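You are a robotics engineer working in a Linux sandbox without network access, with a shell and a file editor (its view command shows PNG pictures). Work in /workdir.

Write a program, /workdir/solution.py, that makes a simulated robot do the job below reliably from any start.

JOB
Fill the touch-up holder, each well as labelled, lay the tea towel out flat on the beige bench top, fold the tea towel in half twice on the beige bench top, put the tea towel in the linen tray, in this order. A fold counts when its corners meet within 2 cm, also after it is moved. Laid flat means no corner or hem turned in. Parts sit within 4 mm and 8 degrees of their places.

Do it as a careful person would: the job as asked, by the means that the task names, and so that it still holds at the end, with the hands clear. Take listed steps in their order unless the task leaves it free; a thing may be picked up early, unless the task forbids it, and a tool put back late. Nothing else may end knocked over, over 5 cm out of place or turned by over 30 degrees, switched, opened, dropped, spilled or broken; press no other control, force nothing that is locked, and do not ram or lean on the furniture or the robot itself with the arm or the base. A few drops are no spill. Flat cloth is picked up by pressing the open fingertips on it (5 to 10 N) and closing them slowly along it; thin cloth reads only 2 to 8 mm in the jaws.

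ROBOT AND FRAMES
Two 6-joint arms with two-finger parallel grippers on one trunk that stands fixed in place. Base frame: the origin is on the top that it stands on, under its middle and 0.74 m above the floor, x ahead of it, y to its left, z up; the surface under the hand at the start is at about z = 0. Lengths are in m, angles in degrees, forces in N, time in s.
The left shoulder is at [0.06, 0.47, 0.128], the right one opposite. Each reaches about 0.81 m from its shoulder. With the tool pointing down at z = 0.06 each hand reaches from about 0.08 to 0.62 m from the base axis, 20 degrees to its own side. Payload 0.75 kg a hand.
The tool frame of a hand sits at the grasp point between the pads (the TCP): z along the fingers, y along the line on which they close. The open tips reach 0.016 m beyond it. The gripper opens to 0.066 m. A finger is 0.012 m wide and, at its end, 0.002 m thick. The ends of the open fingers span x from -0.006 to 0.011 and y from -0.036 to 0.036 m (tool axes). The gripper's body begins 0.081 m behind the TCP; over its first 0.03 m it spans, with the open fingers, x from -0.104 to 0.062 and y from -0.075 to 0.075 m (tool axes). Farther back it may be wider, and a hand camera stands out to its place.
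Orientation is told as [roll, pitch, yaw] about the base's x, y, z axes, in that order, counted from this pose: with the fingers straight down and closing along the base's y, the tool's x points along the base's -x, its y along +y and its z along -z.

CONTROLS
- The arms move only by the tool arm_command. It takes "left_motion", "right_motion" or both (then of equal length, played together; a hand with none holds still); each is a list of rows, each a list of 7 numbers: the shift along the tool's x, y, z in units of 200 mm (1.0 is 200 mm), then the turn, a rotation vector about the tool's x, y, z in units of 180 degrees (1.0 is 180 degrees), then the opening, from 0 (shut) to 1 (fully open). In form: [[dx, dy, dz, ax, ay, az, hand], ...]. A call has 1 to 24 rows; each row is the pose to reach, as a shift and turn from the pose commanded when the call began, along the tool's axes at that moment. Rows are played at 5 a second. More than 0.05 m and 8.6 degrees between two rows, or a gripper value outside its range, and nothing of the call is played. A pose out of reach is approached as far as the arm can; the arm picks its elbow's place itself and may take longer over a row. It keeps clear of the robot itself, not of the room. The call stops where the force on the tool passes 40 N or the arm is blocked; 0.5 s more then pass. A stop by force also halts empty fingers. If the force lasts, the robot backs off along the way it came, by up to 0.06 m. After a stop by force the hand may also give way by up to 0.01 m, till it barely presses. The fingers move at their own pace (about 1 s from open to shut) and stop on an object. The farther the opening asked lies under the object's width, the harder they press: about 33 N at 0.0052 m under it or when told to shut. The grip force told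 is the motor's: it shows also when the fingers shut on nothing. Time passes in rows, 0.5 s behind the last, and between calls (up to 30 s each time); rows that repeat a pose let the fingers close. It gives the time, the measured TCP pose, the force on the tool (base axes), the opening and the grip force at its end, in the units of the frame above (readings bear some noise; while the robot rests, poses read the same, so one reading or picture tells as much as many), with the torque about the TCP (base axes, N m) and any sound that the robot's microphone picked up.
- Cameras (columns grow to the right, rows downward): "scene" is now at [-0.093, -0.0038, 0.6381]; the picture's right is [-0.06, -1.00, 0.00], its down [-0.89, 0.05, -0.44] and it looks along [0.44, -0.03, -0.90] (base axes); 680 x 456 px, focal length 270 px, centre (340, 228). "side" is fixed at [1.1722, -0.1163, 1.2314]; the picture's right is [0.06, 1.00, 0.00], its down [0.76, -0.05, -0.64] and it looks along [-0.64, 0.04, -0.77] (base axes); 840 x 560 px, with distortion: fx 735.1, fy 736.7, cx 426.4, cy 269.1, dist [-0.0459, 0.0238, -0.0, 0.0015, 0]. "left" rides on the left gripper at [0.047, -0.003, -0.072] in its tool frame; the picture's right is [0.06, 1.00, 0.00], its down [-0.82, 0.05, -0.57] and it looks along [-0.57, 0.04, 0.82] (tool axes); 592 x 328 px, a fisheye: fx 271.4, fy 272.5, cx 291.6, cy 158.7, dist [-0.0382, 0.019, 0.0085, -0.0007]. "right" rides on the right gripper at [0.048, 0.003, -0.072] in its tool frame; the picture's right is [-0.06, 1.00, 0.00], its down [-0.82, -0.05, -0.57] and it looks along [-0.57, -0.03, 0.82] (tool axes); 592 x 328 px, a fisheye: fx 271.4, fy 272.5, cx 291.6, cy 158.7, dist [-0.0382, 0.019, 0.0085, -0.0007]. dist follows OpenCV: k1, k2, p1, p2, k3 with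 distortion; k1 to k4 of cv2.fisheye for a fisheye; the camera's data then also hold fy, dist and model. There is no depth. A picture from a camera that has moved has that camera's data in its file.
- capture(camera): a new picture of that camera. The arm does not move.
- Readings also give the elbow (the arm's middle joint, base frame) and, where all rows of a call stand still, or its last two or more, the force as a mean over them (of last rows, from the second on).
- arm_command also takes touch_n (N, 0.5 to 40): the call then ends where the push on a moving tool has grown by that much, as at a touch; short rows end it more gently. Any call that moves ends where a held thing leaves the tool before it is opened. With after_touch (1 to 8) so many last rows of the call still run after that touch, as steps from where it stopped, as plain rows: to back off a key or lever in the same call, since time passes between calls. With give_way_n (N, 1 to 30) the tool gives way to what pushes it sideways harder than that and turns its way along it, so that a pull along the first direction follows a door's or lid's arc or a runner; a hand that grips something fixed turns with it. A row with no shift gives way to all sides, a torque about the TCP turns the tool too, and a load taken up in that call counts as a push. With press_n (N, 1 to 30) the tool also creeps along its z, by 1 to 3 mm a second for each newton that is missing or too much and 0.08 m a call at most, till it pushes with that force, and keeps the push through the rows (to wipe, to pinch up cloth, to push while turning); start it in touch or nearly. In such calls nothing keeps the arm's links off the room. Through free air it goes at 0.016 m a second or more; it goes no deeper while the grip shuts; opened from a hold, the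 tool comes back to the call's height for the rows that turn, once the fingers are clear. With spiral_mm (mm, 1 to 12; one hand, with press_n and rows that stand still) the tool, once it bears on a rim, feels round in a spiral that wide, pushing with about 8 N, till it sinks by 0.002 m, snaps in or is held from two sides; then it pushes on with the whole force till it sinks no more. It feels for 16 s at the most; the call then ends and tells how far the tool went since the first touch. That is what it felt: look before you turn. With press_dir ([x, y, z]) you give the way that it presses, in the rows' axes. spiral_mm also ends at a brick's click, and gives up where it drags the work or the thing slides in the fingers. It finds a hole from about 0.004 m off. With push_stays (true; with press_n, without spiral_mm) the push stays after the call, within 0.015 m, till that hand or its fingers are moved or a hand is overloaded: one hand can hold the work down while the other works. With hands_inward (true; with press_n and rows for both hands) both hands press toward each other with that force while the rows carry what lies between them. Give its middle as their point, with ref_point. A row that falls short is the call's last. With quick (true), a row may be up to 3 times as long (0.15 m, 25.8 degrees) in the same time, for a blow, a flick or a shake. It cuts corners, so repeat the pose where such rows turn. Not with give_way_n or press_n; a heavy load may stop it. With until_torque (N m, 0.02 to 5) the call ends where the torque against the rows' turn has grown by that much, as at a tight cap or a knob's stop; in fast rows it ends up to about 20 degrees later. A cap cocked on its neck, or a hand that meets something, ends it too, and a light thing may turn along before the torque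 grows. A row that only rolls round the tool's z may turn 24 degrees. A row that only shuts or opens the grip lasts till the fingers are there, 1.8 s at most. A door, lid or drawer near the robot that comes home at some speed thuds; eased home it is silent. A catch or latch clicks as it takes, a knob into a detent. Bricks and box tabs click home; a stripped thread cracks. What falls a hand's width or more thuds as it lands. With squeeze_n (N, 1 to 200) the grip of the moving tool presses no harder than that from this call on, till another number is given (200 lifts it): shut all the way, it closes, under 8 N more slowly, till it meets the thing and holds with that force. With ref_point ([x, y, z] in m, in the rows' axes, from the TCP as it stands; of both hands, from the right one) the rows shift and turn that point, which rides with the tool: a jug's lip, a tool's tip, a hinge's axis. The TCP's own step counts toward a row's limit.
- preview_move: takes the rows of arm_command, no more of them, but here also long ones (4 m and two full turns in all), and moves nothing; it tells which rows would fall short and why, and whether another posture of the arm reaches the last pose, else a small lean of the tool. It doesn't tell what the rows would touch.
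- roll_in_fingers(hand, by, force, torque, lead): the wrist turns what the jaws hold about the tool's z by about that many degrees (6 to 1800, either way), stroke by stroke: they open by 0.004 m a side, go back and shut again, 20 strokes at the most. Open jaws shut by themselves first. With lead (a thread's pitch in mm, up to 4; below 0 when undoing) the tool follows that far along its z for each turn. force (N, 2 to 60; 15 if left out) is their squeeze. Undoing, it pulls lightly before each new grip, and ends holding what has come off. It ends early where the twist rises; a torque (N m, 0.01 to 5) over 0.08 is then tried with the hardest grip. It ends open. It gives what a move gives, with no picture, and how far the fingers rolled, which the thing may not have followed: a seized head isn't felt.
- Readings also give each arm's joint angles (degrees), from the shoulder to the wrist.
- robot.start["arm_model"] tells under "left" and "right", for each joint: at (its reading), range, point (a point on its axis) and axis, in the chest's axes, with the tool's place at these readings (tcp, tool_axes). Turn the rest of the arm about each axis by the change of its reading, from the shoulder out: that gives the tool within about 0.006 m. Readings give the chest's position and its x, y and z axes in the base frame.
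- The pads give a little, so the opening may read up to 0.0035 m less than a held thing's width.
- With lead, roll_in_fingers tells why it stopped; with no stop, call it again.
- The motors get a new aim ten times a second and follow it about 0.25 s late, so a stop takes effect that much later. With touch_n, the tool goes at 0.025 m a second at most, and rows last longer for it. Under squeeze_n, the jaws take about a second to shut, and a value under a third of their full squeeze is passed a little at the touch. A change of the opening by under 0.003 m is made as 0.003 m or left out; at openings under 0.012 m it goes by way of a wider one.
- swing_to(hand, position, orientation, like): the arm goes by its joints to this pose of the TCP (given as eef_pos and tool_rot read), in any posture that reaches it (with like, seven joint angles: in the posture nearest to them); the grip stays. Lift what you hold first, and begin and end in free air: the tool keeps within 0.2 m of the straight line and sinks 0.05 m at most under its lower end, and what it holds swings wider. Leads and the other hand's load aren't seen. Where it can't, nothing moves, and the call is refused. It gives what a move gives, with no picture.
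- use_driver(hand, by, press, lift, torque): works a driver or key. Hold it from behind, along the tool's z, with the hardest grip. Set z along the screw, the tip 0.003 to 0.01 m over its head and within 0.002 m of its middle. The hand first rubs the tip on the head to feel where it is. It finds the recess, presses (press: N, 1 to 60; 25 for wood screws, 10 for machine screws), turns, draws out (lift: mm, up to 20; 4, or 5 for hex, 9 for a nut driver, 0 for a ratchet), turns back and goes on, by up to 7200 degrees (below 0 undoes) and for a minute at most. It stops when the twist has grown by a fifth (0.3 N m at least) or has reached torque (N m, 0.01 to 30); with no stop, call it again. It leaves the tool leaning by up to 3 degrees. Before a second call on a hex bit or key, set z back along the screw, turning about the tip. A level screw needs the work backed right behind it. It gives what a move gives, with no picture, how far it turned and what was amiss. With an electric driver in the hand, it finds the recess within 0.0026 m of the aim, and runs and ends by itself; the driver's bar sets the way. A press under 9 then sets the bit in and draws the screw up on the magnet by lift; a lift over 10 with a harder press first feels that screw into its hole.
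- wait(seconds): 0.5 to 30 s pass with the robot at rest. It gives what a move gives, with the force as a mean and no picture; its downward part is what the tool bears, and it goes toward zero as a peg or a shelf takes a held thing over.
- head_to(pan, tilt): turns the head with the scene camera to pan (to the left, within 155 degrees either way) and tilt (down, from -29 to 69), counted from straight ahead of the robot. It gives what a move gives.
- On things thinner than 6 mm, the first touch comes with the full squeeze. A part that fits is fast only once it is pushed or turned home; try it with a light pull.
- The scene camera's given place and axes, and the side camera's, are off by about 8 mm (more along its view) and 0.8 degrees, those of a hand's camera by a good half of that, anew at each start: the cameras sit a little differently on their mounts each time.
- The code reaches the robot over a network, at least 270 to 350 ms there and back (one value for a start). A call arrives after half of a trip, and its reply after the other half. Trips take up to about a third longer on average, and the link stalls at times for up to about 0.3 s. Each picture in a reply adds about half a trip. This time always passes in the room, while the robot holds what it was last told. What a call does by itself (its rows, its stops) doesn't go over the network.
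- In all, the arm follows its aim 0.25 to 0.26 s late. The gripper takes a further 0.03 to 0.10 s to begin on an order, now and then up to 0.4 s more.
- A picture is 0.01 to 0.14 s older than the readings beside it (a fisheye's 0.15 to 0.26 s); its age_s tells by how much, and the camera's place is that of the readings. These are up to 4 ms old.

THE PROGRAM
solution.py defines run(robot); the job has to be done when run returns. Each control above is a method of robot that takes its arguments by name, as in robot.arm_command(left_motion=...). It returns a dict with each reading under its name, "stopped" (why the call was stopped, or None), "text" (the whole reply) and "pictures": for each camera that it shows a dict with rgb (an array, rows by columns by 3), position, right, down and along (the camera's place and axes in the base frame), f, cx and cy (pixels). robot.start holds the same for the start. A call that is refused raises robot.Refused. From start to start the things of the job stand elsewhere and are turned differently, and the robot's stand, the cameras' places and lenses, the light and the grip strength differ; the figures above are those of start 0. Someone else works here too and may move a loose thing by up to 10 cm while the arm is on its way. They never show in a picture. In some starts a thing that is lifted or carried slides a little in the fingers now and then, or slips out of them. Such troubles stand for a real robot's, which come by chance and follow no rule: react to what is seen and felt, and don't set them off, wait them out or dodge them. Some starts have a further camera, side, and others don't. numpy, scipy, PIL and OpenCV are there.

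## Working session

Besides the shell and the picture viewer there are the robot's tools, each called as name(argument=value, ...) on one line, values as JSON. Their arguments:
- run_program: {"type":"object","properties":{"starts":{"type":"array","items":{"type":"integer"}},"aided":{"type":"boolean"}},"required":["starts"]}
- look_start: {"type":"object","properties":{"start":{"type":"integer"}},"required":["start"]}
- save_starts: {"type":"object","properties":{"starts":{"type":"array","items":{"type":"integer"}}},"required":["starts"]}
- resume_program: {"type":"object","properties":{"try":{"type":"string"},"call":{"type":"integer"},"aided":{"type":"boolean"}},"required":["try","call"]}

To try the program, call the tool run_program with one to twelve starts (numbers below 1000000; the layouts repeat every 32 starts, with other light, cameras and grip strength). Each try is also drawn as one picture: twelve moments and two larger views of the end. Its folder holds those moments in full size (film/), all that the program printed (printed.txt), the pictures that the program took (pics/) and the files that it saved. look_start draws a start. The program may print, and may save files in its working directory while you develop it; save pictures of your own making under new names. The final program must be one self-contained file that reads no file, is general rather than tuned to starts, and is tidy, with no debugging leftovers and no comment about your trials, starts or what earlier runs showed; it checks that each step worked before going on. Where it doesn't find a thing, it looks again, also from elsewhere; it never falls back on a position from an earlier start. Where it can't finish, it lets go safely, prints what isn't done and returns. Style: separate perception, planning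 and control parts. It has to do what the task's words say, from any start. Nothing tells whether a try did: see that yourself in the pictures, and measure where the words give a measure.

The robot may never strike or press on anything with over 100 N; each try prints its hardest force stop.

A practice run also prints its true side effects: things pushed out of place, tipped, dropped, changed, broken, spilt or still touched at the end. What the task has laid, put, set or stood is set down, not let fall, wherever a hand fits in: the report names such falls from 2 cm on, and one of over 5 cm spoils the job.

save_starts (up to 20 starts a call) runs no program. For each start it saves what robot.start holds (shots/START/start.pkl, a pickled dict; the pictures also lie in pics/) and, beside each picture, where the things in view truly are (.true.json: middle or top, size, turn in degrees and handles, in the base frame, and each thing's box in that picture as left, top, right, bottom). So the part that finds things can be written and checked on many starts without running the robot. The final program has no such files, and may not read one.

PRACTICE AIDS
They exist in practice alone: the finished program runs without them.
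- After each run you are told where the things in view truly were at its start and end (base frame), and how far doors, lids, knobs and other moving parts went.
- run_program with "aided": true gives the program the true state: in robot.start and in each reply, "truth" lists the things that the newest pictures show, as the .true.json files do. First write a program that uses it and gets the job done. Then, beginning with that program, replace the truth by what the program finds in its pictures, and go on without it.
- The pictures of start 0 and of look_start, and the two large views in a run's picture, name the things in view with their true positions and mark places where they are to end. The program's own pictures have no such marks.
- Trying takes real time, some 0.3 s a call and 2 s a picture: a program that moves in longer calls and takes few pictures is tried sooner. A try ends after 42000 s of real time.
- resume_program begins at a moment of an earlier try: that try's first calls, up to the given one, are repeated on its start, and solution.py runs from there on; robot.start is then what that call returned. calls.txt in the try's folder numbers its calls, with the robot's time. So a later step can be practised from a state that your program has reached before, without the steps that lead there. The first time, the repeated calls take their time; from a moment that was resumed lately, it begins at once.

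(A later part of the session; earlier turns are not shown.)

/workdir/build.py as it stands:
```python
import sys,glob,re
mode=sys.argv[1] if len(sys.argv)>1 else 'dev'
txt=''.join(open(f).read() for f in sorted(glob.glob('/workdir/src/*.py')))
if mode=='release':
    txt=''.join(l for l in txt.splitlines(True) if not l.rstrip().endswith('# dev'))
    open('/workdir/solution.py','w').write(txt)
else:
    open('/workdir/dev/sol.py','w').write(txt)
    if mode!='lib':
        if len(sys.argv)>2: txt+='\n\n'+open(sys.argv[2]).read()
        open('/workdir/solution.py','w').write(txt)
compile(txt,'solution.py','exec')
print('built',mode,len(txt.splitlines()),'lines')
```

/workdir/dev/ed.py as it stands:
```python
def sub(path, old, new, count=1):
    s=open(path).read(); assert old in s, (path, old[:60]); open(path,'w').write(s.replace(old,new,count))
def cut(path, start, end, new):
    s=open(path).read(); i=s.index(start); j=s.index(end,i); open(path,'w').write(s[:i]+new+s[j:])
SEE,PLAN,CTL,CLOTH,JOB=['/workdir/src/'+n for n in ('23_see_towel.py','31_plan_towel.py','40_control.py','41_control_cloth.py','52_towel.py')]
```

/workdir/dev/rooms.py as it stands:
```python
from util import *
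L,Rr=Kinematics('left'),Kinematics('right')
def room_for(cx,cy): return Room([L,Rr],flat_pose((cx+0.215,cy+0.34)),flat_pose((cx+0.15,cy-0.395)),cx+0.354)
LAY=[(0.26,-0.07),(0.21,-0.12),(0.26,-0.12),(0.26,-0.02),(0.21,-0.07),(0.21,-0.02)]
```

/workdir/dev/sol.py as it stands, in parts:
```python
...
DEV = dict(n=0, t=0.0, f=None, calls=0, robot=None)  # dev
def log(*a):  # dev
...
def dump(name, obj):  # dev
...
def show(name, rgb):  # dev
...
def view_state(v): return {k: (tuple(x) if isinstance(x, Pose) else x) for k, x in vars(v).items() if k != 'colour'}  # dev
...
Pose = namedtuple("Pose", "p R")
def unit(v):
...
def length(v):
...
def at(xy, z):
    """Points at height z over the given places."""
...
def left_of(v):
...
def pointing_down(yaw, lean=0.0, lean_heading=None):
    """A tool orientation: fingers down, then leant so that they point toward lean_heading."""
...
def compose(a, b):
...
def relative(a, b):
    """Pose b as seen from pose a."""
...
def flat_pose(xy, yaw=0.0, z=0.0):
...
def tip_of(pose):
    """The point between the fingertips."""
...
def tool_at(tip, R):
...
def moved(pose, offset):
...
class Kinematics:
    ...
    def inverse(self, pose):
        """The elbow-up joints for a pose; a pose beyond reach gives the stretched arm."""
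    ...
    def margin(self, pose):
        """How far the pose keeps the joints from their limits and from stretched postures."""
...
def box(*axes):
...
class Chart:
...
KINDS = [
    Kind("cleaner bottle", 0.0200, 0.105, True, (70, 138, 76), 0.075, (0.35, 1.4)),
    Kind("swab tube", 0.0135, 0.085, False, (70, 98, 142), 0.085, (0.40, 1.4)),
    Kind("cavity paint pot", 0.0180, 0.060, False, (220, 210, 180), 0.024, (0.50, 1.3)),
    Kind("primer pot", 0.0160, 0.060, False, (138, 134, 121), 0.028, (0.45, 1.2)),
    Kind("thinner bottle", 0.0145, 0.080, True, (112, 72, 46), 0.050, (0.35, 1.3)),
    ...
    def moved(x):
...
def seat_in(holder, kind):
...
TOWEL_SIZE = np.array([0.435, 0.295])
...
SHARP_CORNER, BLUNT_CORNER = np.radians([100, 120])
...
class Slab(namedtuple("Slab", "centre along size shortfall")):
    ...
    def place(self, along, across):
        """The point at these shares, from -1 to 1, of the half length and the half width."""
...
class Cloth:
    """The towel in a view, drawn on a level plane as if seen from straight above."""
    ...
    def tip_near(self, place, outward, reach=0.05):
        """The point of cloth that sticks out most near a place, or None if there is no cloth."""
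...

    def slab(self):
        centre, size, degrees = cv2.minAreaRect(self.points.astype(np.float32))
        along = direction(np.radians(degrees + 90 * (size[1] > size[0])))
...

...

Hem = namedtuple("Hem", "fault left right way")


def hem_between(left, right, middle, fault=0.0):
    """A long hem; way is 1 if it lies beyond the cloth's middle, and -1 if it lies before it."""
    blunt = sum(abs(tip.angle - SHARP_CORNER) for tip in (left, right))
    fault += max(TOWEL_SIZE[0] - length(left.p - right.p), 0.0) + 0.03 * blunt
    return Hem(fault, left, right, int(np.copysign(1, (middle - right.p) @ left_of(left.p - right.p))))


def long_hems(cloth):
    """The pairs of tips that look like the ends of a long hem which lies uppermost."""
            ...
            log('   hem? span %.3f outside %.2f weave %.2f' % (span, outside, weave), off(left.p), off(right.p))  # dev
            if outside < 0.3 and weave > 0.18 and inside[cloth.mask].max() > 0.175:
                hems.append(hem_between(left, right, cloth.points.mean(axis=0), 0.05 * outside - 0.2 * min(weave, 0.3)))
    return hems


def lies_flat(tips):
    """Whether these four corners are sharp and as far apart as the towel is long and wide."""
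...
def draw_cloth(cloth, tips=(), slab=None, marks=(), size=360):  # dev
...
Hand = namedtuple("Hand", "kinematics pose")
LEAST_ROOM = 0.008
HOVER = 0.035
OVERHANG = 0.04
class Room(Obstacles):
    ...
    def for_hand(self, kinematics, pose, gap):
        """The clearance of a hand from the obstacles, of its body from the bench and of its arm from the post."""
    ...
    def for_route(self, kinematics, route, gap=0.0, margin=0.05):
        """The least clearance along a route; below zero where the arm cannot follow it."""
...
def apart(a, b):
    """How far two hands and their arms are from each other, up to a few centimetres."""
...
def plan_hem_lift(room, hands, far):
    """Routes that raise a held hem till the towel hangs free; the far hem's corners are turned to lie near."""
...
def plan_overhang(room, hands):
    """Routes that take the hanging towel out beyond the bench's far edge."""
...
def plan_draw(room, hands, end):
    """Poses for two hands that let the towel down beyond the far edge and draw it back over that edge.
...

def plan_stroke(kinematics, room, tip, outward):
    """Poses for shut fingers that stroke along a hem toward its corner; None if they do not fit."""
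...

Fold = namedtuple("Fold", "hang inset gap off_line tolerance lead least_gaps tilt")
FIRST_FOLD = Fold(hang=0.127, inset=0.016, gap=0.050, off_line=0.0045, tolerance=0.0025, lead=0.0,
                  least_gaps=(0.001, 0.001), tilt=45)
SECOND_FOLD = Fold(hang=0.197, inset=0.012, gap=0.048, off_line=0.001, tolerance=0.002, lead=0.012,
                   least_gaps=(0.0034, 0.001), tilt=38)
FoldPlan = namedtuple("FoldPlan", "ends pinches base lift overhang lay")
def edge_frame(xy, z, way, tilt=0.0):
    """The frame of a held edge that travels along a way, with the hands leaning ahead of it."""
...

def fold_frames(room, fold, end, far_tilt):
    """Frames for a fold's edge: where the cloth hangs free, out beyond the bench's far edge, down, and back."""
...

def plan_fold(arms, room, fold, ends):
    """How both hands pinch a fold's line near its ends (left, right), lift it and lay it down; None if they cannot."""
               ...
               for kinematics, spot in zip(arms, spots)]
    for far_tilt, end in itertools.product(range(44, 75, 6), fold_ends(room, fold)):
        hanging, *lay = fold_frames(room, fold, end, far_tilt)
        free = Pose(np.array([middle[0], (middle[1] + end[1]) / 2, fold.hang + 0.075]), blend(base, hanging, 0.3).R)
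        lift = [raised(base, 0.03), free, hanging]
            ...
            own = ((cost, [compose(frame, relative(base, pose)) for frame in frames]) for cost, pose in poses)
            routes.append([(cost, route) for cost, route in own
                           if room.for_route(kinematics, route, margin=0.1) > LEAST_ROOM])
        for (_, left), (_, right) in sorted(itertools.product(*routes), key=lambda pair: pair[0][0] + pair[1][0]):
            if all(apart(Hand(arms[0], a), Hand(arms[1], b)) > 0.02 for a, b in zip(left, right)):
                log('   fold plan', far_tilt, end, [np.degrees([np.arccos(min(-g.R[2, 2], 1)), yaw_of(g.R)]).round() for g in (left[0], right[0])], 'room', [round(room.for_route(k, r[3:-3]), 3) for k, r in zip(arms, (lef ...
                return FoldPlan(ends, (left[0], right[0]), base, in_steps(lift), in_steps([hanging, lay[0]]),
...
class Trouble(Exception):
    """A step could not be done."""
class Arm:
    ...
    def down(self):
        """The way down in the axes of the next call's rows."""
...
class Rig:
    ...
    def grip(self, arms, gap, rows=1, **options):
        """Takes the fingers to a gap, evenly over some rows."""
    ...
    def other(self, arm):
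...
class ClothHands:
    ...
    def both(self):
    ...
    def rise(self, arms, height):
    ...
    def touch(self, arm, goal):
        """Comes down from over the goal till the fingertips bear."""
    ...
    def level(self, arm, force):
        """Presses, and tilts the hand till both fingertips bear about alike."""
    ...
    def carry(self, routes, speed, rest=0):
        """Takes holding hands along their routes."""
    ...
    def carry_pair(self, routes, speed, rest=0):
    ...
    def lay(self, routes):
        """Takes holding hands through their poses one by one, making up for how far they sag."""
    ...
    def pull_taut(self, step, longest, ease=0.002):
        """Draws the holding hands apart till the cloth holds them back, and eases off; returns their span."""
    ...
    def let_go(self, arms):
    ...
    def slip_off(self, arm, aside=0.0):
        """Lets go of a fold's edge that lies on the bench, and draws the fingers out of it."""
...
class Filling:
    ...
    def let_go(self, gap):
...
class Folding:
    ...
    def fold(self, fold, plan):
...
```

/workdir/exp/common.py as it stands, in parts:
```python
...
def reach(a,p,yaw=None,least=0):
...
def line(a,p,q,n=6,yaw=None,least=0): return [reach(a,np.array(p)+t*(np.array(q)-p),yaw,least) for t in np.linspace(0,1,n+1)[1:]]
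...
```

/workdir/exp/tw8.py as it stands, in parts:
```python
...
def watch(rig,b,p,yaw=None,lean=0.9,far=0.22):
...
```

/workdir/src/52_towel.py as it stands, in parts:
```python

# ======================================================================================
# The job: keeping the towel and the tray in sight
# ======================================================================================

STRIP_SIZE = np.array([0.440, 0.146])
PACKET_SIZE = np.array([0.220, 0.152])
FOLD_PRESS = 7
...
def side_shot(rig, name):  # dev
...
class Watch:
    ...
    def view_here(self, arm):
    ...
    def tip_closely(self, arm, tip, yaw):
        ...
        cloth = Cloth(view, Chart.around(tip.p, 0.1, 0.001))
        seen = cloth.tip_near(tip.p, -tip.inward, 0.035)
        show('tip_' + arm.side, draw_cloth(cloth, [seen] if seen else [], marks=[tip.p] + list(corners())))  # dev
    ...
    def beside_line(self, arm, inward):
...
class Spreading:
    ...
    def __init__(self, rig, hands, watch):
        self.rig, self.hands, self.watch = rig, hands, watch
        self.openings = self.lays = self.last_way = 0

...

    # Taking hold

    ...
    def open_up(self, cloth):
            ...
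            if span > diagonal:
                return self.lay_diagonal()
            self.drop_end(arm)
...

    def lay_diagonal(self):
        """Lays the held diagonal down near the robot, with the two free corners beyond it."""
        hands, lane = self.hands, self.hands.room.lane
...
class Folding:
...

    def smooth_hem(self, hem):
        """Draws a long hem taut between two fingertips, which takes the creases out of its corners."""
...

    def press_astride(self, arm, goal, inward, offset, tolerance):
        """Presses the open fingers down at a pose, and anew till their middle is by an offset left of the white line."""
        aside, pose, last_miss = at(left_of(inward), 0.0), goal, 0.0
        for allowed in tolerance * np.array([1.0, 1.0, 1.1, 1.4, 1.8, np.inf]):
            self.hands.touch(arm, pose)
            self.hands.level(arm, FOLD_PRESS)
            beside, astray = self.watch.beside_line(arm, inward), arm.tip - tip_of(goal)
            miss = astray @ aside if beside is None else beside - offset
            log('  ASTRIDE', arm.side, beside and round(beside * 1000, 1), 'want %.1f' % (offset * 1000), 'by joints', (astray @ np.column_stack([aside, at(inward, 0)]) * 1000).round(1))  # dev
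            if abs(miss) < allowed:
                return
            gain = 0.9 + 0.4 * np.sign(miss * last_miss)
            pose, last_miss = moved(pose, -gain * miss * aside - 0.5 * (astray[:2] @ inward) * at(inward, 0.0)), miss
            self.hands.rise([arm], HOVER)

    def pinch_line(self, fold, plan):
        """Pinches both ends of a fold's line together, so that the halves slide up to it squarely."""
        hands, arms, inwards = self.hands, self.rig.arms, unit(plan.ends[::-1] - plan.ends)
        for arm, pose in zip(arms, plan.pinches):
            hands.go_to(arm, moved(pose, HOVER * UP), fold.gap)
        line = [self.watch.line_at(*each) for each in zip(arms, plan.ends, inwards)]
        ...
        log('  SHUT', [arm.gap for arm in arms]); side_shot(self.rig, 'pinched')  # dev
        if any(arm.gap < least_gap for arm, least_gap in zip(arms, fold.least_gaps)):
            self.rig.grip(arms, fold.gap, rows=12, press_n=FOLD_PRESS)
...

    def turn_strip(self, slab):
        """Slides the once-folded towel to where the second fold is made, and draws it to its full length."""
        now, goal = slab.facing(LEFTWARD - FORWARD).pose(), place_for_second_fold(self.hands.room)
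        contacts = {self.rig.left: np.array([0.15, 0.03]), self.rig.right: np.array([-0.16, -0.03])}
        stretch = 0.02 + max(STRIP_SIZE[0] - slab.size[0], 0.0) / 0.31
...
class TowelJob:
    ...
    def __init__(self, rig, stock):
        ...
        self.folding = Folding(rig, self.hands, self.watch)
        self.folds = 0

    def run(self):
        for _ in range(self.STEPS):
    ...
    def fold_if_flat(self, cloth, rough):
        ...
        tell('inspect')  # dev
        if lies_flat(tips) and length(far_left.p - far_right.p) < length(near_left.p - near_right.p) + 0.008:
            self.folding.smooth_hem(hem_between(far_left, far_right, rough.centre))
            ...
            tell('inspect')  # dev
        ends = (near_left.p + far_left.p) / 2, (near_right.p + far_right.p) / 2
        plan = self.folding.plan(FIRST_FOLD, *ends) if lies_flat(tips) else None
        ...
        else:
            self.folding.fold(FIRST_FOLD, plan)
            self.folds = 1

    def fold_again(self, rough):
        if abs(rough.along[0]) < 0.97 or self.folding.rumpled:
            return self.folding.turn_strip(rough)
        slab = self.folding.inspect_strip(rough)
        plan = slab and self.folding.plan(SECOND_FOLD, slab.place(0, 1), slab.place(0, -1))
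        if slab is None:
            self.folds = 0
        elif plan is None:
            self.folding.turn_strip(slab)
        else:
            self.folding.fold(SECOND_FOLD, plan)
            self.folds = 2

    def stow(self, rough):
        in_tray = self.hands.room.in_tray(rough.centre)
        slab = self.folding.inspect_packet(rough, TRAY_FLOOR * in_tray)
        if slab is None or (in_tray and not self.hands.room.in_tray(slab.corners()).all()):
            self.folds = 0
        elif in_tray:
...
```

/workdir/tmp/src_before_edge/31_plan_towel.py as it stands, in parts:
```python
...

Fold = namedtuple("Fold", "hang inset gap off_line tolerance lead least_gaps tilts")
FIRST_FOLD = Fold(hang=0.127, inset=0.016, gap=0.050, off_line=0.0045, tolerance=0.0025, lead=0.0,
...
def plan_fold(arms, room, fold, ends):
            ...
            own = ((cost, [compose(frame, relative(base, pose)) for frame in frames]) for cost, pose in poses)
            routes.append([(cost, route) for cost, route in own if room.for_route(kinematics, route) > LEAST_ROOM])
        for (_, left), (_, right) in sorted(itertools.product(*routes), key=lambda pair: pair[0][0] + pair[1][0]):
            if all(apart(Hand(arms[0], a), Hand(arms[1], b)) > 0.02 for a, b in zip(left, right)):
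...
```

```bash
cd /workdir/dev && sed -n '/^def finger_parts/,/^def arm_parts/p' ../src/20_see_base.py; sed -n '/^class Obstacles/,/^def grip_height/p' ../src/30_plan.py; cat > t94.py <<'E'
from rooms import *
print({k.name:(round(k.height,3),(seat_in(room_for(.26,-.07).holder if hasattr(room_for(.26,-.07),'holder') else flat_pose((0.475,0.27)),k).p).round(3).tolist()) for k in KINDS})
for cx,cy in LAY[:3]:
  room=room_for(cx,cy); print(cx,cy,'holder edge %.3f'%room.holder_edge)
  for y in (-0.04,-0.08):
   for ll,lr in ((25,30),(15,40)):
    base=edge_frame((0.31,y),0.001,(-1,0))
    holds=[relative(base,tool_at(np.array([0.31,y+s*0.061,0.001]),pointing_down(-s*np.pi/2,np.radians(l)))) for s,l in ((1,ll),(-1,lr))]
    e=room.far_edge+0.03; print('  y',y,ll,lr,end=': ')
    for x,z in ((0.46,0.247),(e,0.247),(e,0.085),(e-0.1,0.07),(0.45,0.07),(0.35,0.045)):
        for tilt in range(20,90,2):
            P=[compose(edge_frame((x,y),z,(-1,0),np.radians(tilt)),h) for h in holds]
            m=[k.margin(p) for k,p in zip((L,Rr),P)]
            if min(m)>0.1: break
        print('t%d %s r%.0f/%.0f a%.0f'%(tilt,'LR'[np.argmin(m)],room.for_hand(L,P[0],0)*1000,room.for_hand(Rr,P[1],0)*1000,apart(Hand(L,P[0]),Hand(Rr,P[1]))*1000),end=' | ')
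    print()
E
python3 t94.py
```

```text
def finger_parts(gap):
    """Convex parts of the two fingers, as points in the tool frame."""
    sections = [(0.016, -0.003, 0.010, 0.003), (-0.025, -0.016, 0.017, 0.021),
                (-0.045, -0.021, 0.024, 0.040), (-0.081, -0.026, 0.028, 0.044)]
    parts = []
    for side in (-1, 1):
        cuts = [box((x0, x1), (side * gap / 2, side * (gap / 2 + thick)), (z,)) for z, x0, x1, thick in sections]
        parts += [np.vstack(pair) for pair in zip(cuts, cuts[1:])]
    return parts


def hand_parts():
    """Convex parts of the hand behind the fingers: its body, its camera and the wrist."""
    return [box((-0.104, 0.062), (-0.03, 0.03), (-0.081, -0.135)),
            box((-0.035, 0.035), (-0.078, 0.078), (-0.081, -0.135)),
            box((0.030, 0.070), (-0.022, 0.022), (-0.062, -0.10)),
            box((-0.04, 0.04), (-0.04, 0.04), (-0.135, -0.23))]


def arm_parts(kinematics, joints, gap):
class Obstacles:
    """Upright columns and the holder, which a hand has to keep clear of."""

    def __init__(self, arms, holder, containers):
        self.holder = holder
        columns = [(0.0, 0.0, POST_RADIUS, 1.0), (0.0, 0.0, 0.06, 0.06)]
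        for kinematics in arms:
            columns += [(*kinematics.shoulder[:2], *size) for size in ((FOOT_RADIUS, 0.09), (0.06, 0.18))]
        for kind, pose in containers.items():
            if stands(pose):
                columns += [(*pose.p[:2], radius, pose.p[2] + z + 0.002) for radius, z in profile(kind)[3::2]]
            else:
                along = placed(pose, np.linspace(0.1, 0.9, 5)[:, None] * kind.height * UP)
                columns += [(x, y, kind.radius + 0.003, z + kind.radius) for x, y, z in along]
        self.columns = np.array(columns)

    def clearance(self, points):
        """The least distance of the points from any obstacle; below zero where they are inside one."""
        def distance(aside, above):
            return np.hypot(np.maximum(aside, 0), np.maximum(above, 0)) + np.minimum(np.maximum(aside, above), 0)

        columns = self.columns[length(self.columns[:, :2] - points[:, :2].mean(axis=0)) < 0.32]
        gaps = distance(length(points[:, None, :2] - columns[:, :2]) - columns[:, 2], points[:, 2:] - columns[:, 3])
        local = (points - self.holder.p) @ self.holder.R
        from_holder = distance((np.abs(local[:, :2]) - HOLDER_HALF).max(axis=1), local[:, 2] - HOLDER_TOP + 0.008)
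        return min(gaps.min(initial=1.0), from_holder.min())


Grasp = namedtuple("Grasp", "pose gap clearance cost")
PAD_MIDDLE = np.array([0.003, 0.0, 0.0])
ENOUGH_CLEARANCE = 0.012
YAWS = np.radians(np.arange(-160, 161, 10))


def grip_height(kind):
{'cleaner bottle': (0.105, [0.409, 0.21, 0.006]), 'swab tube': (0.085, [0.409, 0.27, 0.006]), 'cavity paint pot': (0.06, [0.409, 0.33, 0.006]), 'primer pot': (0.06, [0.47, 0.21, 0.006]), 'thinner bottle': (0.08, [0.47, 0.27, 0.006]), 'polish jar': (0.055, [0.47, 0.33, 0.006]), 'grease pot': (0.055, [0.531, 0.21, 0.006]), 'brush tube': (0.085, [0.531, 0.27, 0.006]), 'sanding paste pot': (0.056, [0.531, 0.33, 0.006])}
0.26 -0.07 holder edge 0.180
  y -0.04 25 30: t20 L r189/272 a21 | t58 L r181/217 a21 | t40 L r92/87 a21 | t20 L r94/95 a21 | t20 R r73/95 a21 | t88 R r-30/-31 a21 | 
  y -0.04 15 40: t24 L r203/254 a27 | t88 R r130/171 a27 | t88 R r10/9 a27 | t20 L r107/79 a27 | t20 R r90/79 a27 | t88 R r-30/-31 a27 | 
  y -0.08 25 30: t24 L r208/263 a21 | t88 R r133/171 a21 | t88 R r10/9 a21 | t20 L r103/95 a21 | t20 R r103/95 a21 | t88 R r-30/-31 a21 | 
  y -0.08 15 40: t36 L r216/241 a27 | t88 R r158/165 a27 | t88 R r10/9 a27 | t30 L r105/74 a27 | t20 R r117/79 a27 | t88 R r-30/-31 a27 | 
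0.21 -0.12 holder edge 0.130
  y -0.04 25 30: t20 L r182/272 a21 | t46 L r186/238 a21 | t24 L r84/108 a21 | t20 R r57/95 a21 | t20 R r47/95 a21 | t88 R r-30/-31 a21 | 
  y -0.04 15 40: t24 L r192/254 a27 | t52 L r183/219 a27 | t32 L r90/88 a27 | t20 R r70/79 a27 | t20 R r60/79 a27 | t88 R r-30/-31 a27 | 
  y -0.08 25 30: t24 L r191/270 a21 | t88 R r110/171 a21 | t34 L r101/98 a21 | t20 R r86/95 a21 | t20 R r75/95 a21 | t88 R r-30/-31 a21 | 
  y -0.08 15 40: t36 L r195/245 a27 | t88 R r125/171 a27 | t44 R r92/70 a27 | t20 L r99/79 a27 | t20 R r91/79 a27 | t88 R r-30/-31 a27 | 
0.26 -0.12 holder edge 0.130
  y -0.04 25 30: t20 L r172/272 a21 | t58 L r162/217 a21 | t40 L r66/87 a21 | t20 L r57/95 a21 | t20 R r27/95 a21 | t88 R r-30/-31 a21 | 
  y -0.04 15 40: t24 L r185/254 a27 | t88 R r108/171 a27 | t88 R r10/9 a27 | t20 L r70/79 a27 | t20 R r44/79 a27 | t88 R r-30/-31 a27 | 
  y -0.08 25 30: t24 L r182/270 a21 | t88 R r110/171 a21 | t88 R r10/9 a21 | t20 L r86/95 a21 | t20 R r63/95 a21 | t88 R r-30/-31 a21 | 
  y -0.08 15 40: t36 L r189/245 a27 | t88 R r125/171 a27 | t88 R r10/9 a27 | t30 L r93/74 a27 | t20 R r80/79 a27 | t88 R r-30/-31 a27 | 
```

```bash
cd /workdir/dev && cat > t95.py <<'E'
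from rooms import *
room=room_for(0.26,-0.12)
for y in (-0.01,-0.04):
   for ll,lr in ((25,30),(30,25)):
    base=edge_frame((0.31,y),0.001,(-1,0))
    holds=[relative(base,tool_at(np.array([0.31,y+s*0.061,0.001]),pointing_down(-s*np.pi/2,np.radians(l)))) for s,l in ((1,ll),(-1,lr))]
    e=room.far_edge+0.03; print('  y',y,ll,lr)
    for x,z,tilts in ((e,0.247,(52,58,64)),(e,0.235,(52,58)),(0.45,0.06,(20,30,45)),(0.40,0.03,(20,30,45)),(0.37,0.011,(20,30,45)),(0.3,0.011,(20,30,45)),(0.22,0.011,(20,30,45))):
        print('     %.2f %.3f'%(x,z),end=' ')
        for tilt in tilts:
            P=[compose(edge_frame((x,y),z,(-1,0),np.radians(tilt)),h) for h in holds]
            print('t%d'%tilt,*[np.degrees(k.inverse(p)[2:5]).round().astype(int) for k,p in zip((L,Rr),P)],'r%.0f'%(room.for_hand(L,P[0],0)*1000),end=' | ')
        print()
E
python3 t95.py | sed -E 's/ +/ /g'
```

```text
 y -0.01 25 30
 0.64 0.247 t52 [35 8 46] [48 3 38] r166 | t58 [47 15 35] [56 -1 28] r156 | t64 [55 26 26] [62 -8 18] r144 | 
 0.64 0.235 t52 [39 9 43] [51 3 36] r156 | t58 [49 16 33] [58 -1 26] r146 | 
 0.45 0.060 t20 [87 -7 35] [95 21 29] r-1 | t30 [95 9 23] [101 10 16] r-3 | t45 [103 72 16] [ 110 -106 8] r-4 | 
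 0.40 0.030 t20 [99 -4 26] [106 22 20] r-3 | t30 [105 24 17] [111 -5 8] r0 | t45 [111 95 19] [ 118 -127 16] r9 | 
 0.37 0.011 t20 [105 0 21] [112 23 14] r16 | t30 [110 40 14] [117 -50 4] r25 | t45 [115 103 23] [ 122 -131 21] r9 | 
 0.30 0.011 t20 [114 15 18] [121 0 9] r44 | t30 [117 59 17] [125 -90 10] r37 | t45 [121 98 30] [ 129 -120 28] r9 | 
 0.22 0.011 t20 [121 34 19] [129 -48 10] r44 | t30 [123 66 24] [131 -89 18] r37 | t45 [125 89 38] [ 133 -105 36] r9 | 
 y -0.01 30 25
 0.64 0.247 t52 [41 0 41] [44 -7 42] r160 | t58 [50 4 30] [ 53 -13 32] r151 | t64 [57 12 21] [ 60 -24 23] r143 | 
 0.64 0.235 t52 [44 -1 38] [47 -7 40] r150 | t58 [53 4 28] [ 55 -14 30] r141 | 
 0.45 0.060 t20 [ 91 -18 30] [92 9 33] r-6 | t30 [98 -5 17] [99 -7 21] r-8 | t45 [106 92 9] [107 -78 14] r-11 | 
 0.40 0.030 t20 [102 -18 21] [103 6 24] r-9 | t30 [108 12 9] [109 -23 14] r-5 | t45 [114 118 16] [ 115 -102 18] r2 | 
 0.37 0.011 t20 [108 -17 15] [109 3 19] r12 | t30 [113 44 6] [114 -42 12] r19 | t45 [118 124 20] [ 119 -109 22] r4 | 
 0.30 0.011 t20 [117 5 10] [118 -14 16] r36 | t30 [121 80 11] [122 -64 15] r30 | t45 [125 115 28] [ 126 -103 30] r4 | 
 0.22 0.011 t20 [124 44 11] [125 -36 17] r36 | t30 [127 84 19] [127 -70 23] r30 | t45 [128 102 36] [129 -92 38] r4 | 
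 y -0.04 25 30
 0.64 0.247 t52 [11 9 58] [56 7 35] r175 | t58 [33 16 41] [63 5 25] r162 | t64 [44 26 31] [69 1 16] r150 | 
 0.64 0.235 t52 [17 10 54] [58 8 33] r165 | t58 [37 17 38] [65 5 23] r152 | 
 0.45 0.060 t20 [81 -5 37] [100 25 28] r24 | t30 [88 11 26] [107 19 15] r22 | t45 [97 65 18] [ 115 -131 7] r21 | 
 0.40 0.030 t20 [92 -1 28] [111 29 19] r20 | t30 [98 25 20] [117 14 6] r24 | t45 [105 86 21] [ 124 -141 16] r28 | 
 0.37 0.011 t20 [98 3 23] [117 33 13] r34 | t30 [103 37 17] [122 -79 1] r37 | t45 [109 94 24] [ 128 -141 22] r9 | 
 0.30 0.011 t20 [107 16 21] [127 14 7] r44 | t30 [111 53 20] [ 131 -108 8] r37 | t45 [115 92 30] [ 135 -127 29] r9 | 
 0.22 0.011 t20 [114 32 22] [135 -55 8] r44 | t30 [116 61 26] [137 -98 18] r37 | t45 [118 85 38] [ 139 -109 36] r9 | 
 y -0.04 30 25
 0.64 0.247 t52 [23 2 49] [53 -4 38] r172 | t58 [39 7 36] [ 61 -10 28] r159 | t64 [48 15 25] [ 67 -21 19] r148 | 
 0.64 0.235 t52 [30 3 45] [56 -4 36] r161 | t58 [42 8 33] [ 63 -11 26] r150 | 
 0.45 0.060 t20 [ 85 -14 32] [97 13 32] r13 | t30 [91 1 20] [104 -2 19] r12 | t45 [100 77 11] [113 -89 11] r12 | 
 0.40 0.030 t20 [ 96 -12 23] [108 11 22] r12 | t30 [101 17 12] [114 -20 12] r16 | t45 [108 105 16] [ 121 -113 18] r23 | 
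 0.37 0.011 t20 [102 -9 17] [114 8 17] r27 | t30 [106 39 9] [119 -46 9] r29 | t45 [112 113 20] [ 125 -119 22] r4 | 
 0.30 0.011 t20 [111 9 13] [124 -11 13] r36 | t30 [114 68 13] [128 -72 13] r30 | t45 [118 107 27] [ 132 -110 29] r4 | 
 0.22 0.011 t20 [118 39 14] [131 -39 15] r36 | t30 [120 76 20] [133 -76 21] r30 | t45 [122 97 35] [136 -96 38] r4 | 
```

```bash
cd /workdir/dev && cat > e3.py <<'E'
from ed import *
sub(PLAN,'least_gaps tilt")','least_gaps tilts")'); sub(PLAN,'tilt=45)','tilts=(45,))'); sub(PLAN,'tilt=38)','tilts=(22, 16, 10))')
cut(PLAN,'def fold_frames(','def plan_fold(','''def fold_frames(room, fold, end, far_tilt, last_tilt):
    """Frames for a fold's edge: where the cloth hangs free, out beyond the bench's far edge, down, and back."""
    beyond, high = room.far_edge + OVERHANG - 0.01, fold.hang + 0.045
    course = [(0.46, high, 22), (beyond, high, far_tilt), (beyond, 0.08, far_tilt - 14), (beyond - 0.11, 0.072, 22)]
    course += [(0.35, 0.07, 15)] * (fold is FIRST_FOLD)
    course += [(end[0] + before, z, last_tilt) for before, z in ((0.06, 0.055), (0.015, 0.024), (0.0, 0.014))]
    return [edge_frame((x, end[1]), z, (-1.0, 0.0), np.radians(tilt)) for x, z, tilt in course]


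def fold_ends(room, fold):
    """Places where a fold's edge may be laid down: in the lane if it is long, or else between the two arms."""
    if fold is FIRST_FOLD:
        nearest = 0.21 + 0.5 * max(-0.07 - room.lane, 0.0)
        return box((nearest, nearest + 0.025), (room.lane, room.lane + 0.015))
    return box((room.far_edge - fold.hang - 0.04,), min(-0.015, room.holder_edge - 0.17) + np.array([0, 0.012, -0.015]))


''')
sub(PLAN,'''    for far_tilt, end in itertools.product(range(44, 75, 6), fold_ends(room, fold)):
        hanging, *lay = fold_frames(room, fold, end, far_tilt)
''','''    for end, last_tilt, far_tilt in itertools.product(fold_ends(room, fold), fold.tilts, range(42, 67, 6)):
        hanging, *lay = fold_frames(room, fold, end, far_tilt, last_tilt)
''')
sub(PLAN,'''            routes.append([(cost, route) for cost, route in own
                           if room.for_route(kinematics, route, margin=0.1) > LEAST_ROOM])
''','''            routes.append([(cost, route) for cost, route in own if room.for_route(kinematics, route) > LEAST_ROOM])
''')
sub(PLAN,"'   fold plan', far_tilt,","'   fold plan', far_tilt, last_tilt,")
E
python3 e3.py && cd .. && python3 build.py lib && cd dev && python3 t93.py
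```

```text
built lib 3151 lines
0.26 -0.07 -0.088
   fold plan 42 45 [ 0.2191 -0.0883] [array([ 15., -90.]), array([ 0., 90.])] room [0.018, 0.059] [0.018, 0.016] margin [0.19, 0.41]
   fold plan 42 45 [ 0.2191 -0.0883] [array([ 15., -87.]), array([ 0., 93.])] room [0.018, 0.059] [0.018, 0.016] margin [0.19, 0.41]
   fold plan 54 22 [ 0.377 -0.015] [array([ 20., -90.]), array([ 15., -90.])] room [0.06, 0.094] [0.052, 0.062] margin [0.1, 0.26]
('scoop', True) 0.6 s
   fold plan 54 22 [ 0.377 -0.015] [array([ 20., -97.]), array([ 15., -97.])] room [0.06, 0.094] [0.052, 0.062] margin [0.1, 0.26]
('scoop', True) 0.6 s
0.21 -0.12 -0.138
   fold plan 48 45 [ 0.2441 -0.1382] [array([  5., -90.]), array([15., 90.])] room [0.028, 0.059] [0.011, 0.011] margin [0.26, 0.44]
   fold plan 48 45 [ 0.2441 -0.1382] [array([  5., -87.]), array([15., 93.])] room [0.028, 0.059] [0.013, 0.011] margin [0.26, 0.44]
   fold plan 48 22 [ 0.327 -0.04 ] [array([ 20., -90.]), array([ 15., -90.])] room [0.041, 0.106] [0.03, 0.062] margin [0.15, 0.19]
('scoop', True) 0.7 s
   fold plan 48 22 [ 0.327 -0.04 ] [array([ 20., -97.]), array([ 15., -97.])] room [0.041, 0.106] [0.03, 0.062] margin [0.15, 0.19]
('scoop', True) 0.7 s
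0.26 -0.12 -0.138
   fold plan 48 45 [ 0.2441 -0.1382] [array([ 20., -90.]), array([15., 90.])] room [0.009, 0.059] [0.009, 0.011] margin [0.17, 0.44]
   fold plan 48 45 [ 0.2441 -0.1382] [array([ 20., -87.]), array([15., 93.])] room [0.009, 0.059] [0.009, 0.011] margin [0.17, 0.44]
   fold plan 60 22 [ 0.377 -0.04 ] [array([ 20., -90.]), array([ 15., -90.])] room [0.041, 0.082] [0.03, 0.062] margin [0.09, 0.22]
('scoop', True) 0.8 s
   fold plan 60 22 [ 0.377 -0.04 ] [array([ 20., -97.]), array([ 15., -97.])] room [0.041, 0.082] [0.03, 0.062] margin [0.09, 0.22]
('scoop', True) 0.9 s
0.26 -0.02 -0.038
   fold plan 42 45 [ 0.21   -0.0383] [array([  0., -90.]), array([ 0., 90.])] room [0.037, 0.059] [0.027, 0.027] margin [0.16, 0.51]
   fold plan 42 45 [ 0.21   -0.0383] [array([  0., -87.]), array([ 0., 93.])] room [0.037, 0.059] [0.027, 0.027] margin [0.16, 0.51]
   fold plan 54 22 [ 0.377 -0.015] [array([ 20., -90.]), array([ 15., -90.])] room [0.092, 0.094] [0.052, 0.062] margin [0.1, 0.26]
('scoop', True) 0.5 s
   fold plan 54 22 [ 0.377 -0.015] [array([ 20., -97.]), array([ 15., -97.])] room [0.092, 0.094] [0.052, 0.062] margin [0.1, 0.26]
('scoop', True) 0.5 s
0.21 -0.07 -0.088
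   fold plan 42 45 [ 0.2191 -0.0883] [array([  0., -90.]), array([ 0., 90.])] room [0.036, 0.059] [0.018, 0.016] margin [0.3, 0.41]
   fold plan 42 45 [ 0.2191 -0.0883] [array([  0., -87.]), array([ 0., 93.])] room [0.036, 0.059] [0.019, 0.016] margin [0.3, 0.41]
   fold plan 42 22 [ 0.327 -0.015] [array([ 20., -90.]), array([ 15., -90.])] room [0.06, 0.112] [0.052, 0.062] margin [0.13, 0.17]
('scoop', True) 0.4 s
   fold plan 42 22 [ 0.327 -0.015] [array([ 20., -97.]), array([ 15., -97.])] room [0.06, 0.112] [0.052, 0.062] margin [0.13, 0.17]
('scoop', True) 0.5 s
0.21 -0.02 -0.038
   fold plan 42 45 [ 0.21   -0.0383] [array([  0., -90.]), array([ 0., 90.])] room [0.036, 0.059] [0.018, 0.027] margin [0.53, 0.51]
   fold plan 42 45 [ 0.21   -0.0383] [array([  0., -87.]), array([ 0., 93.])] room [0.036, 0.059] [0.019, 0.027] margin [0.53, 0.51]
   fold plan 42 22 [ 0.327 -0.015] [array([ 20., -90.]), array([ 15., -90.])] room [0.102, 0.112] [0.052, 0.062] margin [0.13, 0.17]
('scoop', True) 0.4 s
   fold plan 42 22 [ 0.327 -0.015] [array([ 20., -97.]), array([ 15., -97.])] room [0.102, 0.112] [0.052, 0.062] margin [0.13, 0.17]
('scoop', True) 0.4 s
```

```bash
cd /workdir/dev && sed -n '/def take_lowest/,/# Laying out/p' ../src/52_towel.py | grep -v "# dev" && cat > e4.py <<'E'
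from ed import *
sub(PLAN,"range(42, 67, 6)","(54, 60, 48, 66, 42)")
cut(PLAN,"def plan_stroke(","Fold = namedtuple","")
sub(SEE,'''Hem = namedtuple("Hem", "fault left right way")''','''Hem = namedtuple("Hem", "fault left right far")''')
cut(SEE,"def hem_between(","def long_hems(",'''def hem_between(left, right, middle, fault=0.0):
    """A long hem; it is a far one if it lies beyond the cloth's middle."""
    blunt = sum(abs(tip.angle - SHARP_CORNER) for tip in (left, right))
    fault += 0.5 * max(TOWEL_SIZE[0] - length(left.p - right.p), 0.0) + 0.02 * blunt
    return Hem(fault, left, right, (middle - right.p) @ left_of(left.p - right.p) > 0)


''')
sub(SEE,'''            if outside < 0.3 and weave > 0.18 and inside[cloth.mask].max() > 0.175:
                hems.append(hem_between(left, right, cloth.points.mean(axis=0), 0.05 * outside - 0.2 * min(weave, 0.3)))
''','''            if outside < 0.36 and weave > 0.13 and inside[cloth.mask].max() > 0.175:
                hems.append(hem_between(left, right, cloth.points.mean(axis=0), -0.3 * min(weave, 0.35)))
''')
sub(SEE,'''    def slab(self):
''','''    def reach(self, place, way, inward):
        """How far the cloth goes on along a way from a place on its hem; None if its end is hidden."""
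        steps = np.arange(0.06, 0.17, self.chart.cell)
        lines = place + np.arange(0.0, 0.04, 0.005)[:, None, None] * inward + steps[:, None] * way
        covered, seen = (self.chart.read(layer, lines) > 0.5 for layer in (self.mask, self.seen))
        _, ends = np.nonzero(covered[:, :-2] & ~covered[:, 1:-1] & seen[:, 2:])
        return np.median(steps[ends]) if len(ends) > 2 else None

    def slab(self):
''')
sub(JOB,'''

# ======================================================================================
# The job: laying the towel flat
''','''
    def halves_differ(self, arm, inward):
        """By how much the towel reaches farther to one side of a pinch in a short hem than to the other."""
        cloth = Cloth(self.view_here(arm), Chart.around(arm.tip[:2], 0.18, 0.0015))
        reaches = [cloth.reach(arm.tip[:2], side * left_of(inward), inward) for side in (1, -1)]
        show('halves_' + arm.side, draw_cloth(cloth, marks=[arm.tip, *corners()])); log('  HALVES', arm.side, reaches); dump('halves', dict(view=view_state(DEV['view']), colour=DEV['view'].colour.astype(np.float16), tip=arm.tip, inward=inward, truth=corners()))  # dev
        return 0.0 if None in reaches else abs(reaches[0] - reaches[1])


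# ======================================================================================
# The job: laying the towel flat
''')
sub(JOB,"seen = cloth.tip_near(tip.p, -tip.inward, 0.035)","seen = cloth.tip_near(tip.p, -tip.inward, 0.035) or cloth.tip_near(tip.p, -tip.inward, 0.06)")
cut(JOB,"        self.openings = self.lays = self.last_way = 0","    # Taking hold",'''        self.openings = self.lays = 0

    def advance(self, cloth, hems):
        """Lays the towel out anew by the best of these hems while that still helps, or else opens it up."""
        hems = sorted(filter(self.can_take, hems), key=lambda hem: hem.fault - 0.04 * hem.far)
        log('  hems', [(round(h.fault, 3), 1 if h.far else -1, off(h.left.p), off(h.right.p)) for h in hems])  # dev
        if hems and self.lays < (7 if cloth.area > 0.095 else 3):
            self.lays += 1
            self.lay_out(hems[0])
        else:
            self.lays = 0
            self.open_up(cloth)

    def lay_out(self, hem):
        """Takes a long hem by its corners, lifts it till the towel hangs free, and lays that down."""
        hands = self.hands
        for arm, tip in zip(self.rig.arms, (hem.left, hem.right)):
            self.take(arm, tip, exactly=True)
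        hands.carry_pair(plan_hem_lift(hands.room, hands.both(), hem.far), speed=0.15, rest=2)
        hands.pull_taut(0.005, 0.42, ease=0.005)
        side_shot(self.rig, 'hem')  # dev
        self.draw_onto_bench(np.array([0.2, hands.room.lane]))

    def draw_onto_bench(self, end):
        hands = self.hands
        hands.carry_pair(plan_overhang(hands.room, hands.both()), speed=0.15, rest=3)
        side_shot(self.rig, 'out')  # dev
        hands.lay(dict(zip(self.rig.arms, plan_draw(hands.room, hands.both(), end))))
        side_shot(self.rig, 'laid')  # dev
        hands.let_go(self.rig.arms)

''')
sub(JOB,"                return self.lay_diagonal()","                return self.draw_onto_bench(np.array([0.19, hands.room.lane + 0.02]))")
cut(JOB,"\n    def lay_diagonal(self):","\n\n# ======================================================================================\n# The job: folding the towel and","")
cut(JOB,"    def smooth_hem(","    def pinch_line(",'''    def press_astride(self, arm, goal, inward, offset, tolerance):
        """Presses the open fingers down at a pose, and anew till their middle is by an offset left of the white line.

        Each touch drags the line along a little, which the next one allows for.
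        """
        aside, pose, lines = at(left_of(inward), 0.0), goal, []
        for allowed in tolerance * np.array([1.0, 1.0, 1.2, 1.6, np.inf]):
            self.hands.touch(arm, pose)
            self.hands.level(arm, FOLD_PRESS)
            beside, astray = self.watch.beside_line(arm, inward), arm.tip - tip_of(goal)
            miss = astray @ aside if beside is None else beside - offset
            log('  ASTRIDE', arm.side, beside and round(beside * 1000, 1), 'want %.1f' % (offset * 1000), 'by joints', (astray @ np.column_stack([aside, at(inward, 0)]) * 1000).round(1))  # dev
            if abs(miss) < allowed:
                return
            lines.append(astray @ aside - miss)
            drag = np.clip(lines[-1] - lines[-2:][0], -0.003, 0.003)
            pose = moved(pose, (0.8 * drag - miss) * aside - 0.5 * (astray[:2] @ inward) * at(inward, 0.0))
            self.hands.rise([arm], HOVER)

''')
cut(JOB,"        if any(arm.gap < least_gap for arm, least_gap in zip(arms, fold.least_gaps)):","    def turn_strip(",'''        missed = any(arm.gap < least_gap for arm, least_gap in zip(arms, fold.least_gaps))
        if missed or (fold is FIRST_FOLD and max(map(self.watch.halves_differ, arms, inwards)) > 0.018):
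            self.rig.grip(arms, fold.gap, rows=12, press_n=FOLD_PRESS)
            hands.rise(arms, 0.05)
            self.rumpled = True
            raise Trouble("the fold's line was not pinched evenly and through all layers")
        pinched = {arm: arm.pose for arm in arms}
        hands.rise(arms, HOVER)
        return pinched

    def fold(self, fold, plan):
        def routes(frames):
            return {arm: [compose(frame, hold) for frame in frames] for arm, hold in holds.items()}

        hands, arms = self.hands, self.rig.arms
        pinched = self.pinch_line(fold, plan)
        middle = np.mean([tip_of(pose)[:2] for pose in pinched.values()], axis=0)
        holds = {arm: relative(Pose(at(middle, plan.base.p[2]), plan.base.R), pinched[arm]) for arm in arms}
        hands.carry(routes(plan.lift), 0.1, rest=3)
        hands.pull_taut(0.003, length(plan.ends[0] - plan.ends[1]) + 0.01)
        side_shot(self.rig, 'fold_hang'); log('   tips', [a.tip for a in arms], 'from left tip', (length(corners() - arms[0].tip) * 1000).round())  # dev
        holds = {arm: relative(plan.lift[-1], arm.aim) for arm in arms}
        hands.carry(routes(plan.overhang), 0.1, rest=3)
        side_shot(self.rig, 'fold_out'); log('   tips', [a.tip for a in arms])  # dev
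        hands.lay(routes(plan.lay))
        side_shot(self.rig, 'fold_down')  # dev
        for arm in arms:
            hands.slip_off(arm, 0.03 * at(unit((arm.tip - self.rig.other(arm).tip)[:2]), 0.0))

''')
sub(JOB,"contacts = {self.rig.left: np.array([0.15, 0.03]), self.rig.right: np.array([-0.16, -0.03])}","contacts = {self.rig.left: np.array([0.15, -0.02]), self.rig.right: np.array([-0.16, -0.03])}")
cut(JOB,"        if lies_flat(tips) and length(far_left.p","        ends = (near_left.p + far_left.p)","")
sub(JOB,'''            self.folding.fold(FIRST_FOLD, plan)
            self.folds = 1
''','''            self.folding.fold(FIRST_FOLD, plan)
            self.folds, self.second_tries = 1, 0
''')
sub(JOB,"        self.folds = 0\n\n    def run(self):","        self.folds = self.second_tries = 0\n\n    def run(self):")
cut(JOB,"    def fold_again(","    def stow(",'''    def fold_again(self, rough):
        if self.second_tries == 3:
            self.folds = 0
            return
        if abs(rough.along[0]) < 0.97 or self.folding.rumpled:
            return self.folding.turn_strip(rough)
        self.second_tries += 1
        slab = self.folding.inspect_strip(rough)
        plan = slab and self.folding.plan(SECOND_FOLD, slab.place(0, 1), slab.place(0, -1))
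        if slab is None:
            self.folds = 0
        elif plan is None:
            self.folding.turn_strip(slab)
        else:
            self.folding.fold(SECOND_FOLD, plan)
            self.folds = 2

''')
E
python3 e4.py && cd .. && python3 build.py lib && cd dev && python3 t93.py | grep -v "8[37]\.\|97\." | cut -c1-150; grep -n "def read" -A8 ../src/20_see_base.py; grep -n "DEV\['view'\]" ../src/40*; ls ../runs/082_start36 | grep "v03[0-4].*tip"
```

```text
    def take_lowest(self, holder):
        """Lets the towel hang from one hand and takes its lowest corner with the other; returns the length between."""
        hands, taker = self.hands, self.rig.other(holder)
        hands.carry({holder: plan_hoist(hands.hand(holder))}, speed=0.2)
        for depth in (0.008, 0.016, 0.012):
            dangle = self.watch.dangle(taker, holder.tip)
            hands.check_carried([holder], None)
            if dangle and hands.catch(taker, dangle, depth):
                return length(holder.tip - taker.pose.p)
            hands.carry({holder: [tool_at(tip_of(holder.aim), holder.aim.R @ about_z(0.8))]}, speed=0.2)
        raise Trouble("the hanging towel's corner could not be taken")

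    def drop_end(self, arm):
        """One of the two raised hands lets go and makes way."""
        self.rig.grip([arm], FULL_GAP, rows=4)
        self.rig.move(arm, moved(arm.aim, at(-0.08 * arm.kinematics.mirror * LEFTWARD, 0.02)), speed=0.1)

    def lay_diagonal(self):
        """Lays the held diagonal down near the robot, with the two free corners beyond it."""
        hands, lane = self.hands, self.hands.room.lane
        hands.carry_pair(pair_routes(hands.both(), [(0.52, lane, 0.31)]), speed=0.15, rest=3)
        hands.lay(dict(zip(self.rig.arms, plan_lay(hands.room, hands.both(), (0.19, lane + 0.04), 0.26))))
        hands.let_go(self.rig.arms)

    # Laying out
built lib 3150 lines
0.26 -0.07 -0.088
   fold plan 54 45 [ 0.2191 -0.0883] [array([  0., -90.]), array([ 0., 90.])] room [0.037, 0.059] [0.027, 0.016] margin [0.25, 0.24]
   fold plan 54 22 [ 0.377 -0.015] [array([ 20., -90.]), array([ 15., -90.])] room [0.06, 0.094] [0.052, 0.062] margin [0.1, 0.26]
('scoop', True) 0.5 s
('scoop', True) 0.5 s
0.21 -0.12 -0.138
   fold plan 54 45 [ 0.2441 -0.1382] [array([  0., -90.]), array([15., 90.])] room [0.036, 0.059] [0.015, 0.011] margin [0.29, 0.44]
   fold plan 54 22 [ 0.327 -0.04 ] [array([ 20., -90.]), array([ 15., -90.])] room [0.041, 0.094] [0.03, 0.062] margin [0.23, 0.19]
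('scoop', True) 0.7 s
('scoop', True) 0.7 s
0.26 -0.12 -0.138
   fold plan 54 45 [ 0.2441 -0.1382] [array([ 10., -90.]), array([15., 90.])] room [0.023, 0.059] [0.023, 0.011] margin [0.12, 0.44]
   fold plan 60 22 [ 0.377 -0.04 ] [array([ 20., -90.]), array([ 15., -90.])] room [0.041, 0.082] [0.03, 0.062] margin [0.09, 0.22]
('scoop', True) 0.7 s
('scoop', True) 0.8 s
0.26 -0.02 -0.038
   fold plan 54 45 [ 0.21   -0.0383] [array([  0., -90.]), array([ 0., 90.])] room [0.037, 0.059] [0.027, 0.027] margin [0.46, 0.34]
   fold plan 54 22 [ 0.377 -0.015] [array([ 20., -90.]), array([ 15., -90.])] room [0.092, 0.094] [0.052, 0.062] margin [0.1, 0.26]
('scoop', True) 0.4 s
('scoop', True) 0.4 s
0.21 -0.07 -0.088
   fold plan 54 45 [ 0.2191 -0.0883] [array([  0., -90.]), array([ 0., 90.])] room [0.036, 0.059] [0.018, 0.016] margin [0.49, 0.23]
   fold plan 54 22 [ 0.327 -0.015] [array([15., 90.]), array([  5., -90.])] room [0.029, 0.101] [0.019, 0.071] margin [0.15, 0.1]
('scoop', True) 0.7 s
('scoop', True) 0.7 s
0.21 -0.02 -0.038
   fold plan 54 45 [ 0.21   -0.0383] [array([  0., -90.]), array([ 0., 90.])] room [0.036, 0.059] [0.018, 0.027] margin [0.49, 0.33]
   fold plan 54 22 [ 0.327 -0.015] [array([15., 90.]), array([  5., -90.])] room [0.072, 0.101] [0.062, 0.071] margin [0.15, 0.1]
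('scoop', True) 0.6 s
('scoop', True) 0.6 s
112:    def read(self, grid, xy, order=1):
113-        index = np.moveaxis((np.asarray(xy)[..., :2] - self.low) / self.cell, -1, 0)
114-        flat = ndimage.map_coordinates(grid.astype(np.float32), index.reshape(2, -1), order=order)
115-        return flat.reshape(index.shape[1:])
116-
117-
118-def blue_tint(colours):
119-    """How blue pixels are, and how far that blue tends from cyan (0) to violet (1)."""
120-    r, g, b = np.moveaxis(chromaticity(colours), -1, 0)
183:        DEV['view'] = view  # dev
v0310_tip_left.jpg
v0319_tip_right.jpg
v0327_tip_left.jpg
v0336_tip_right.jpg
v0344_tip_left.jpg
```

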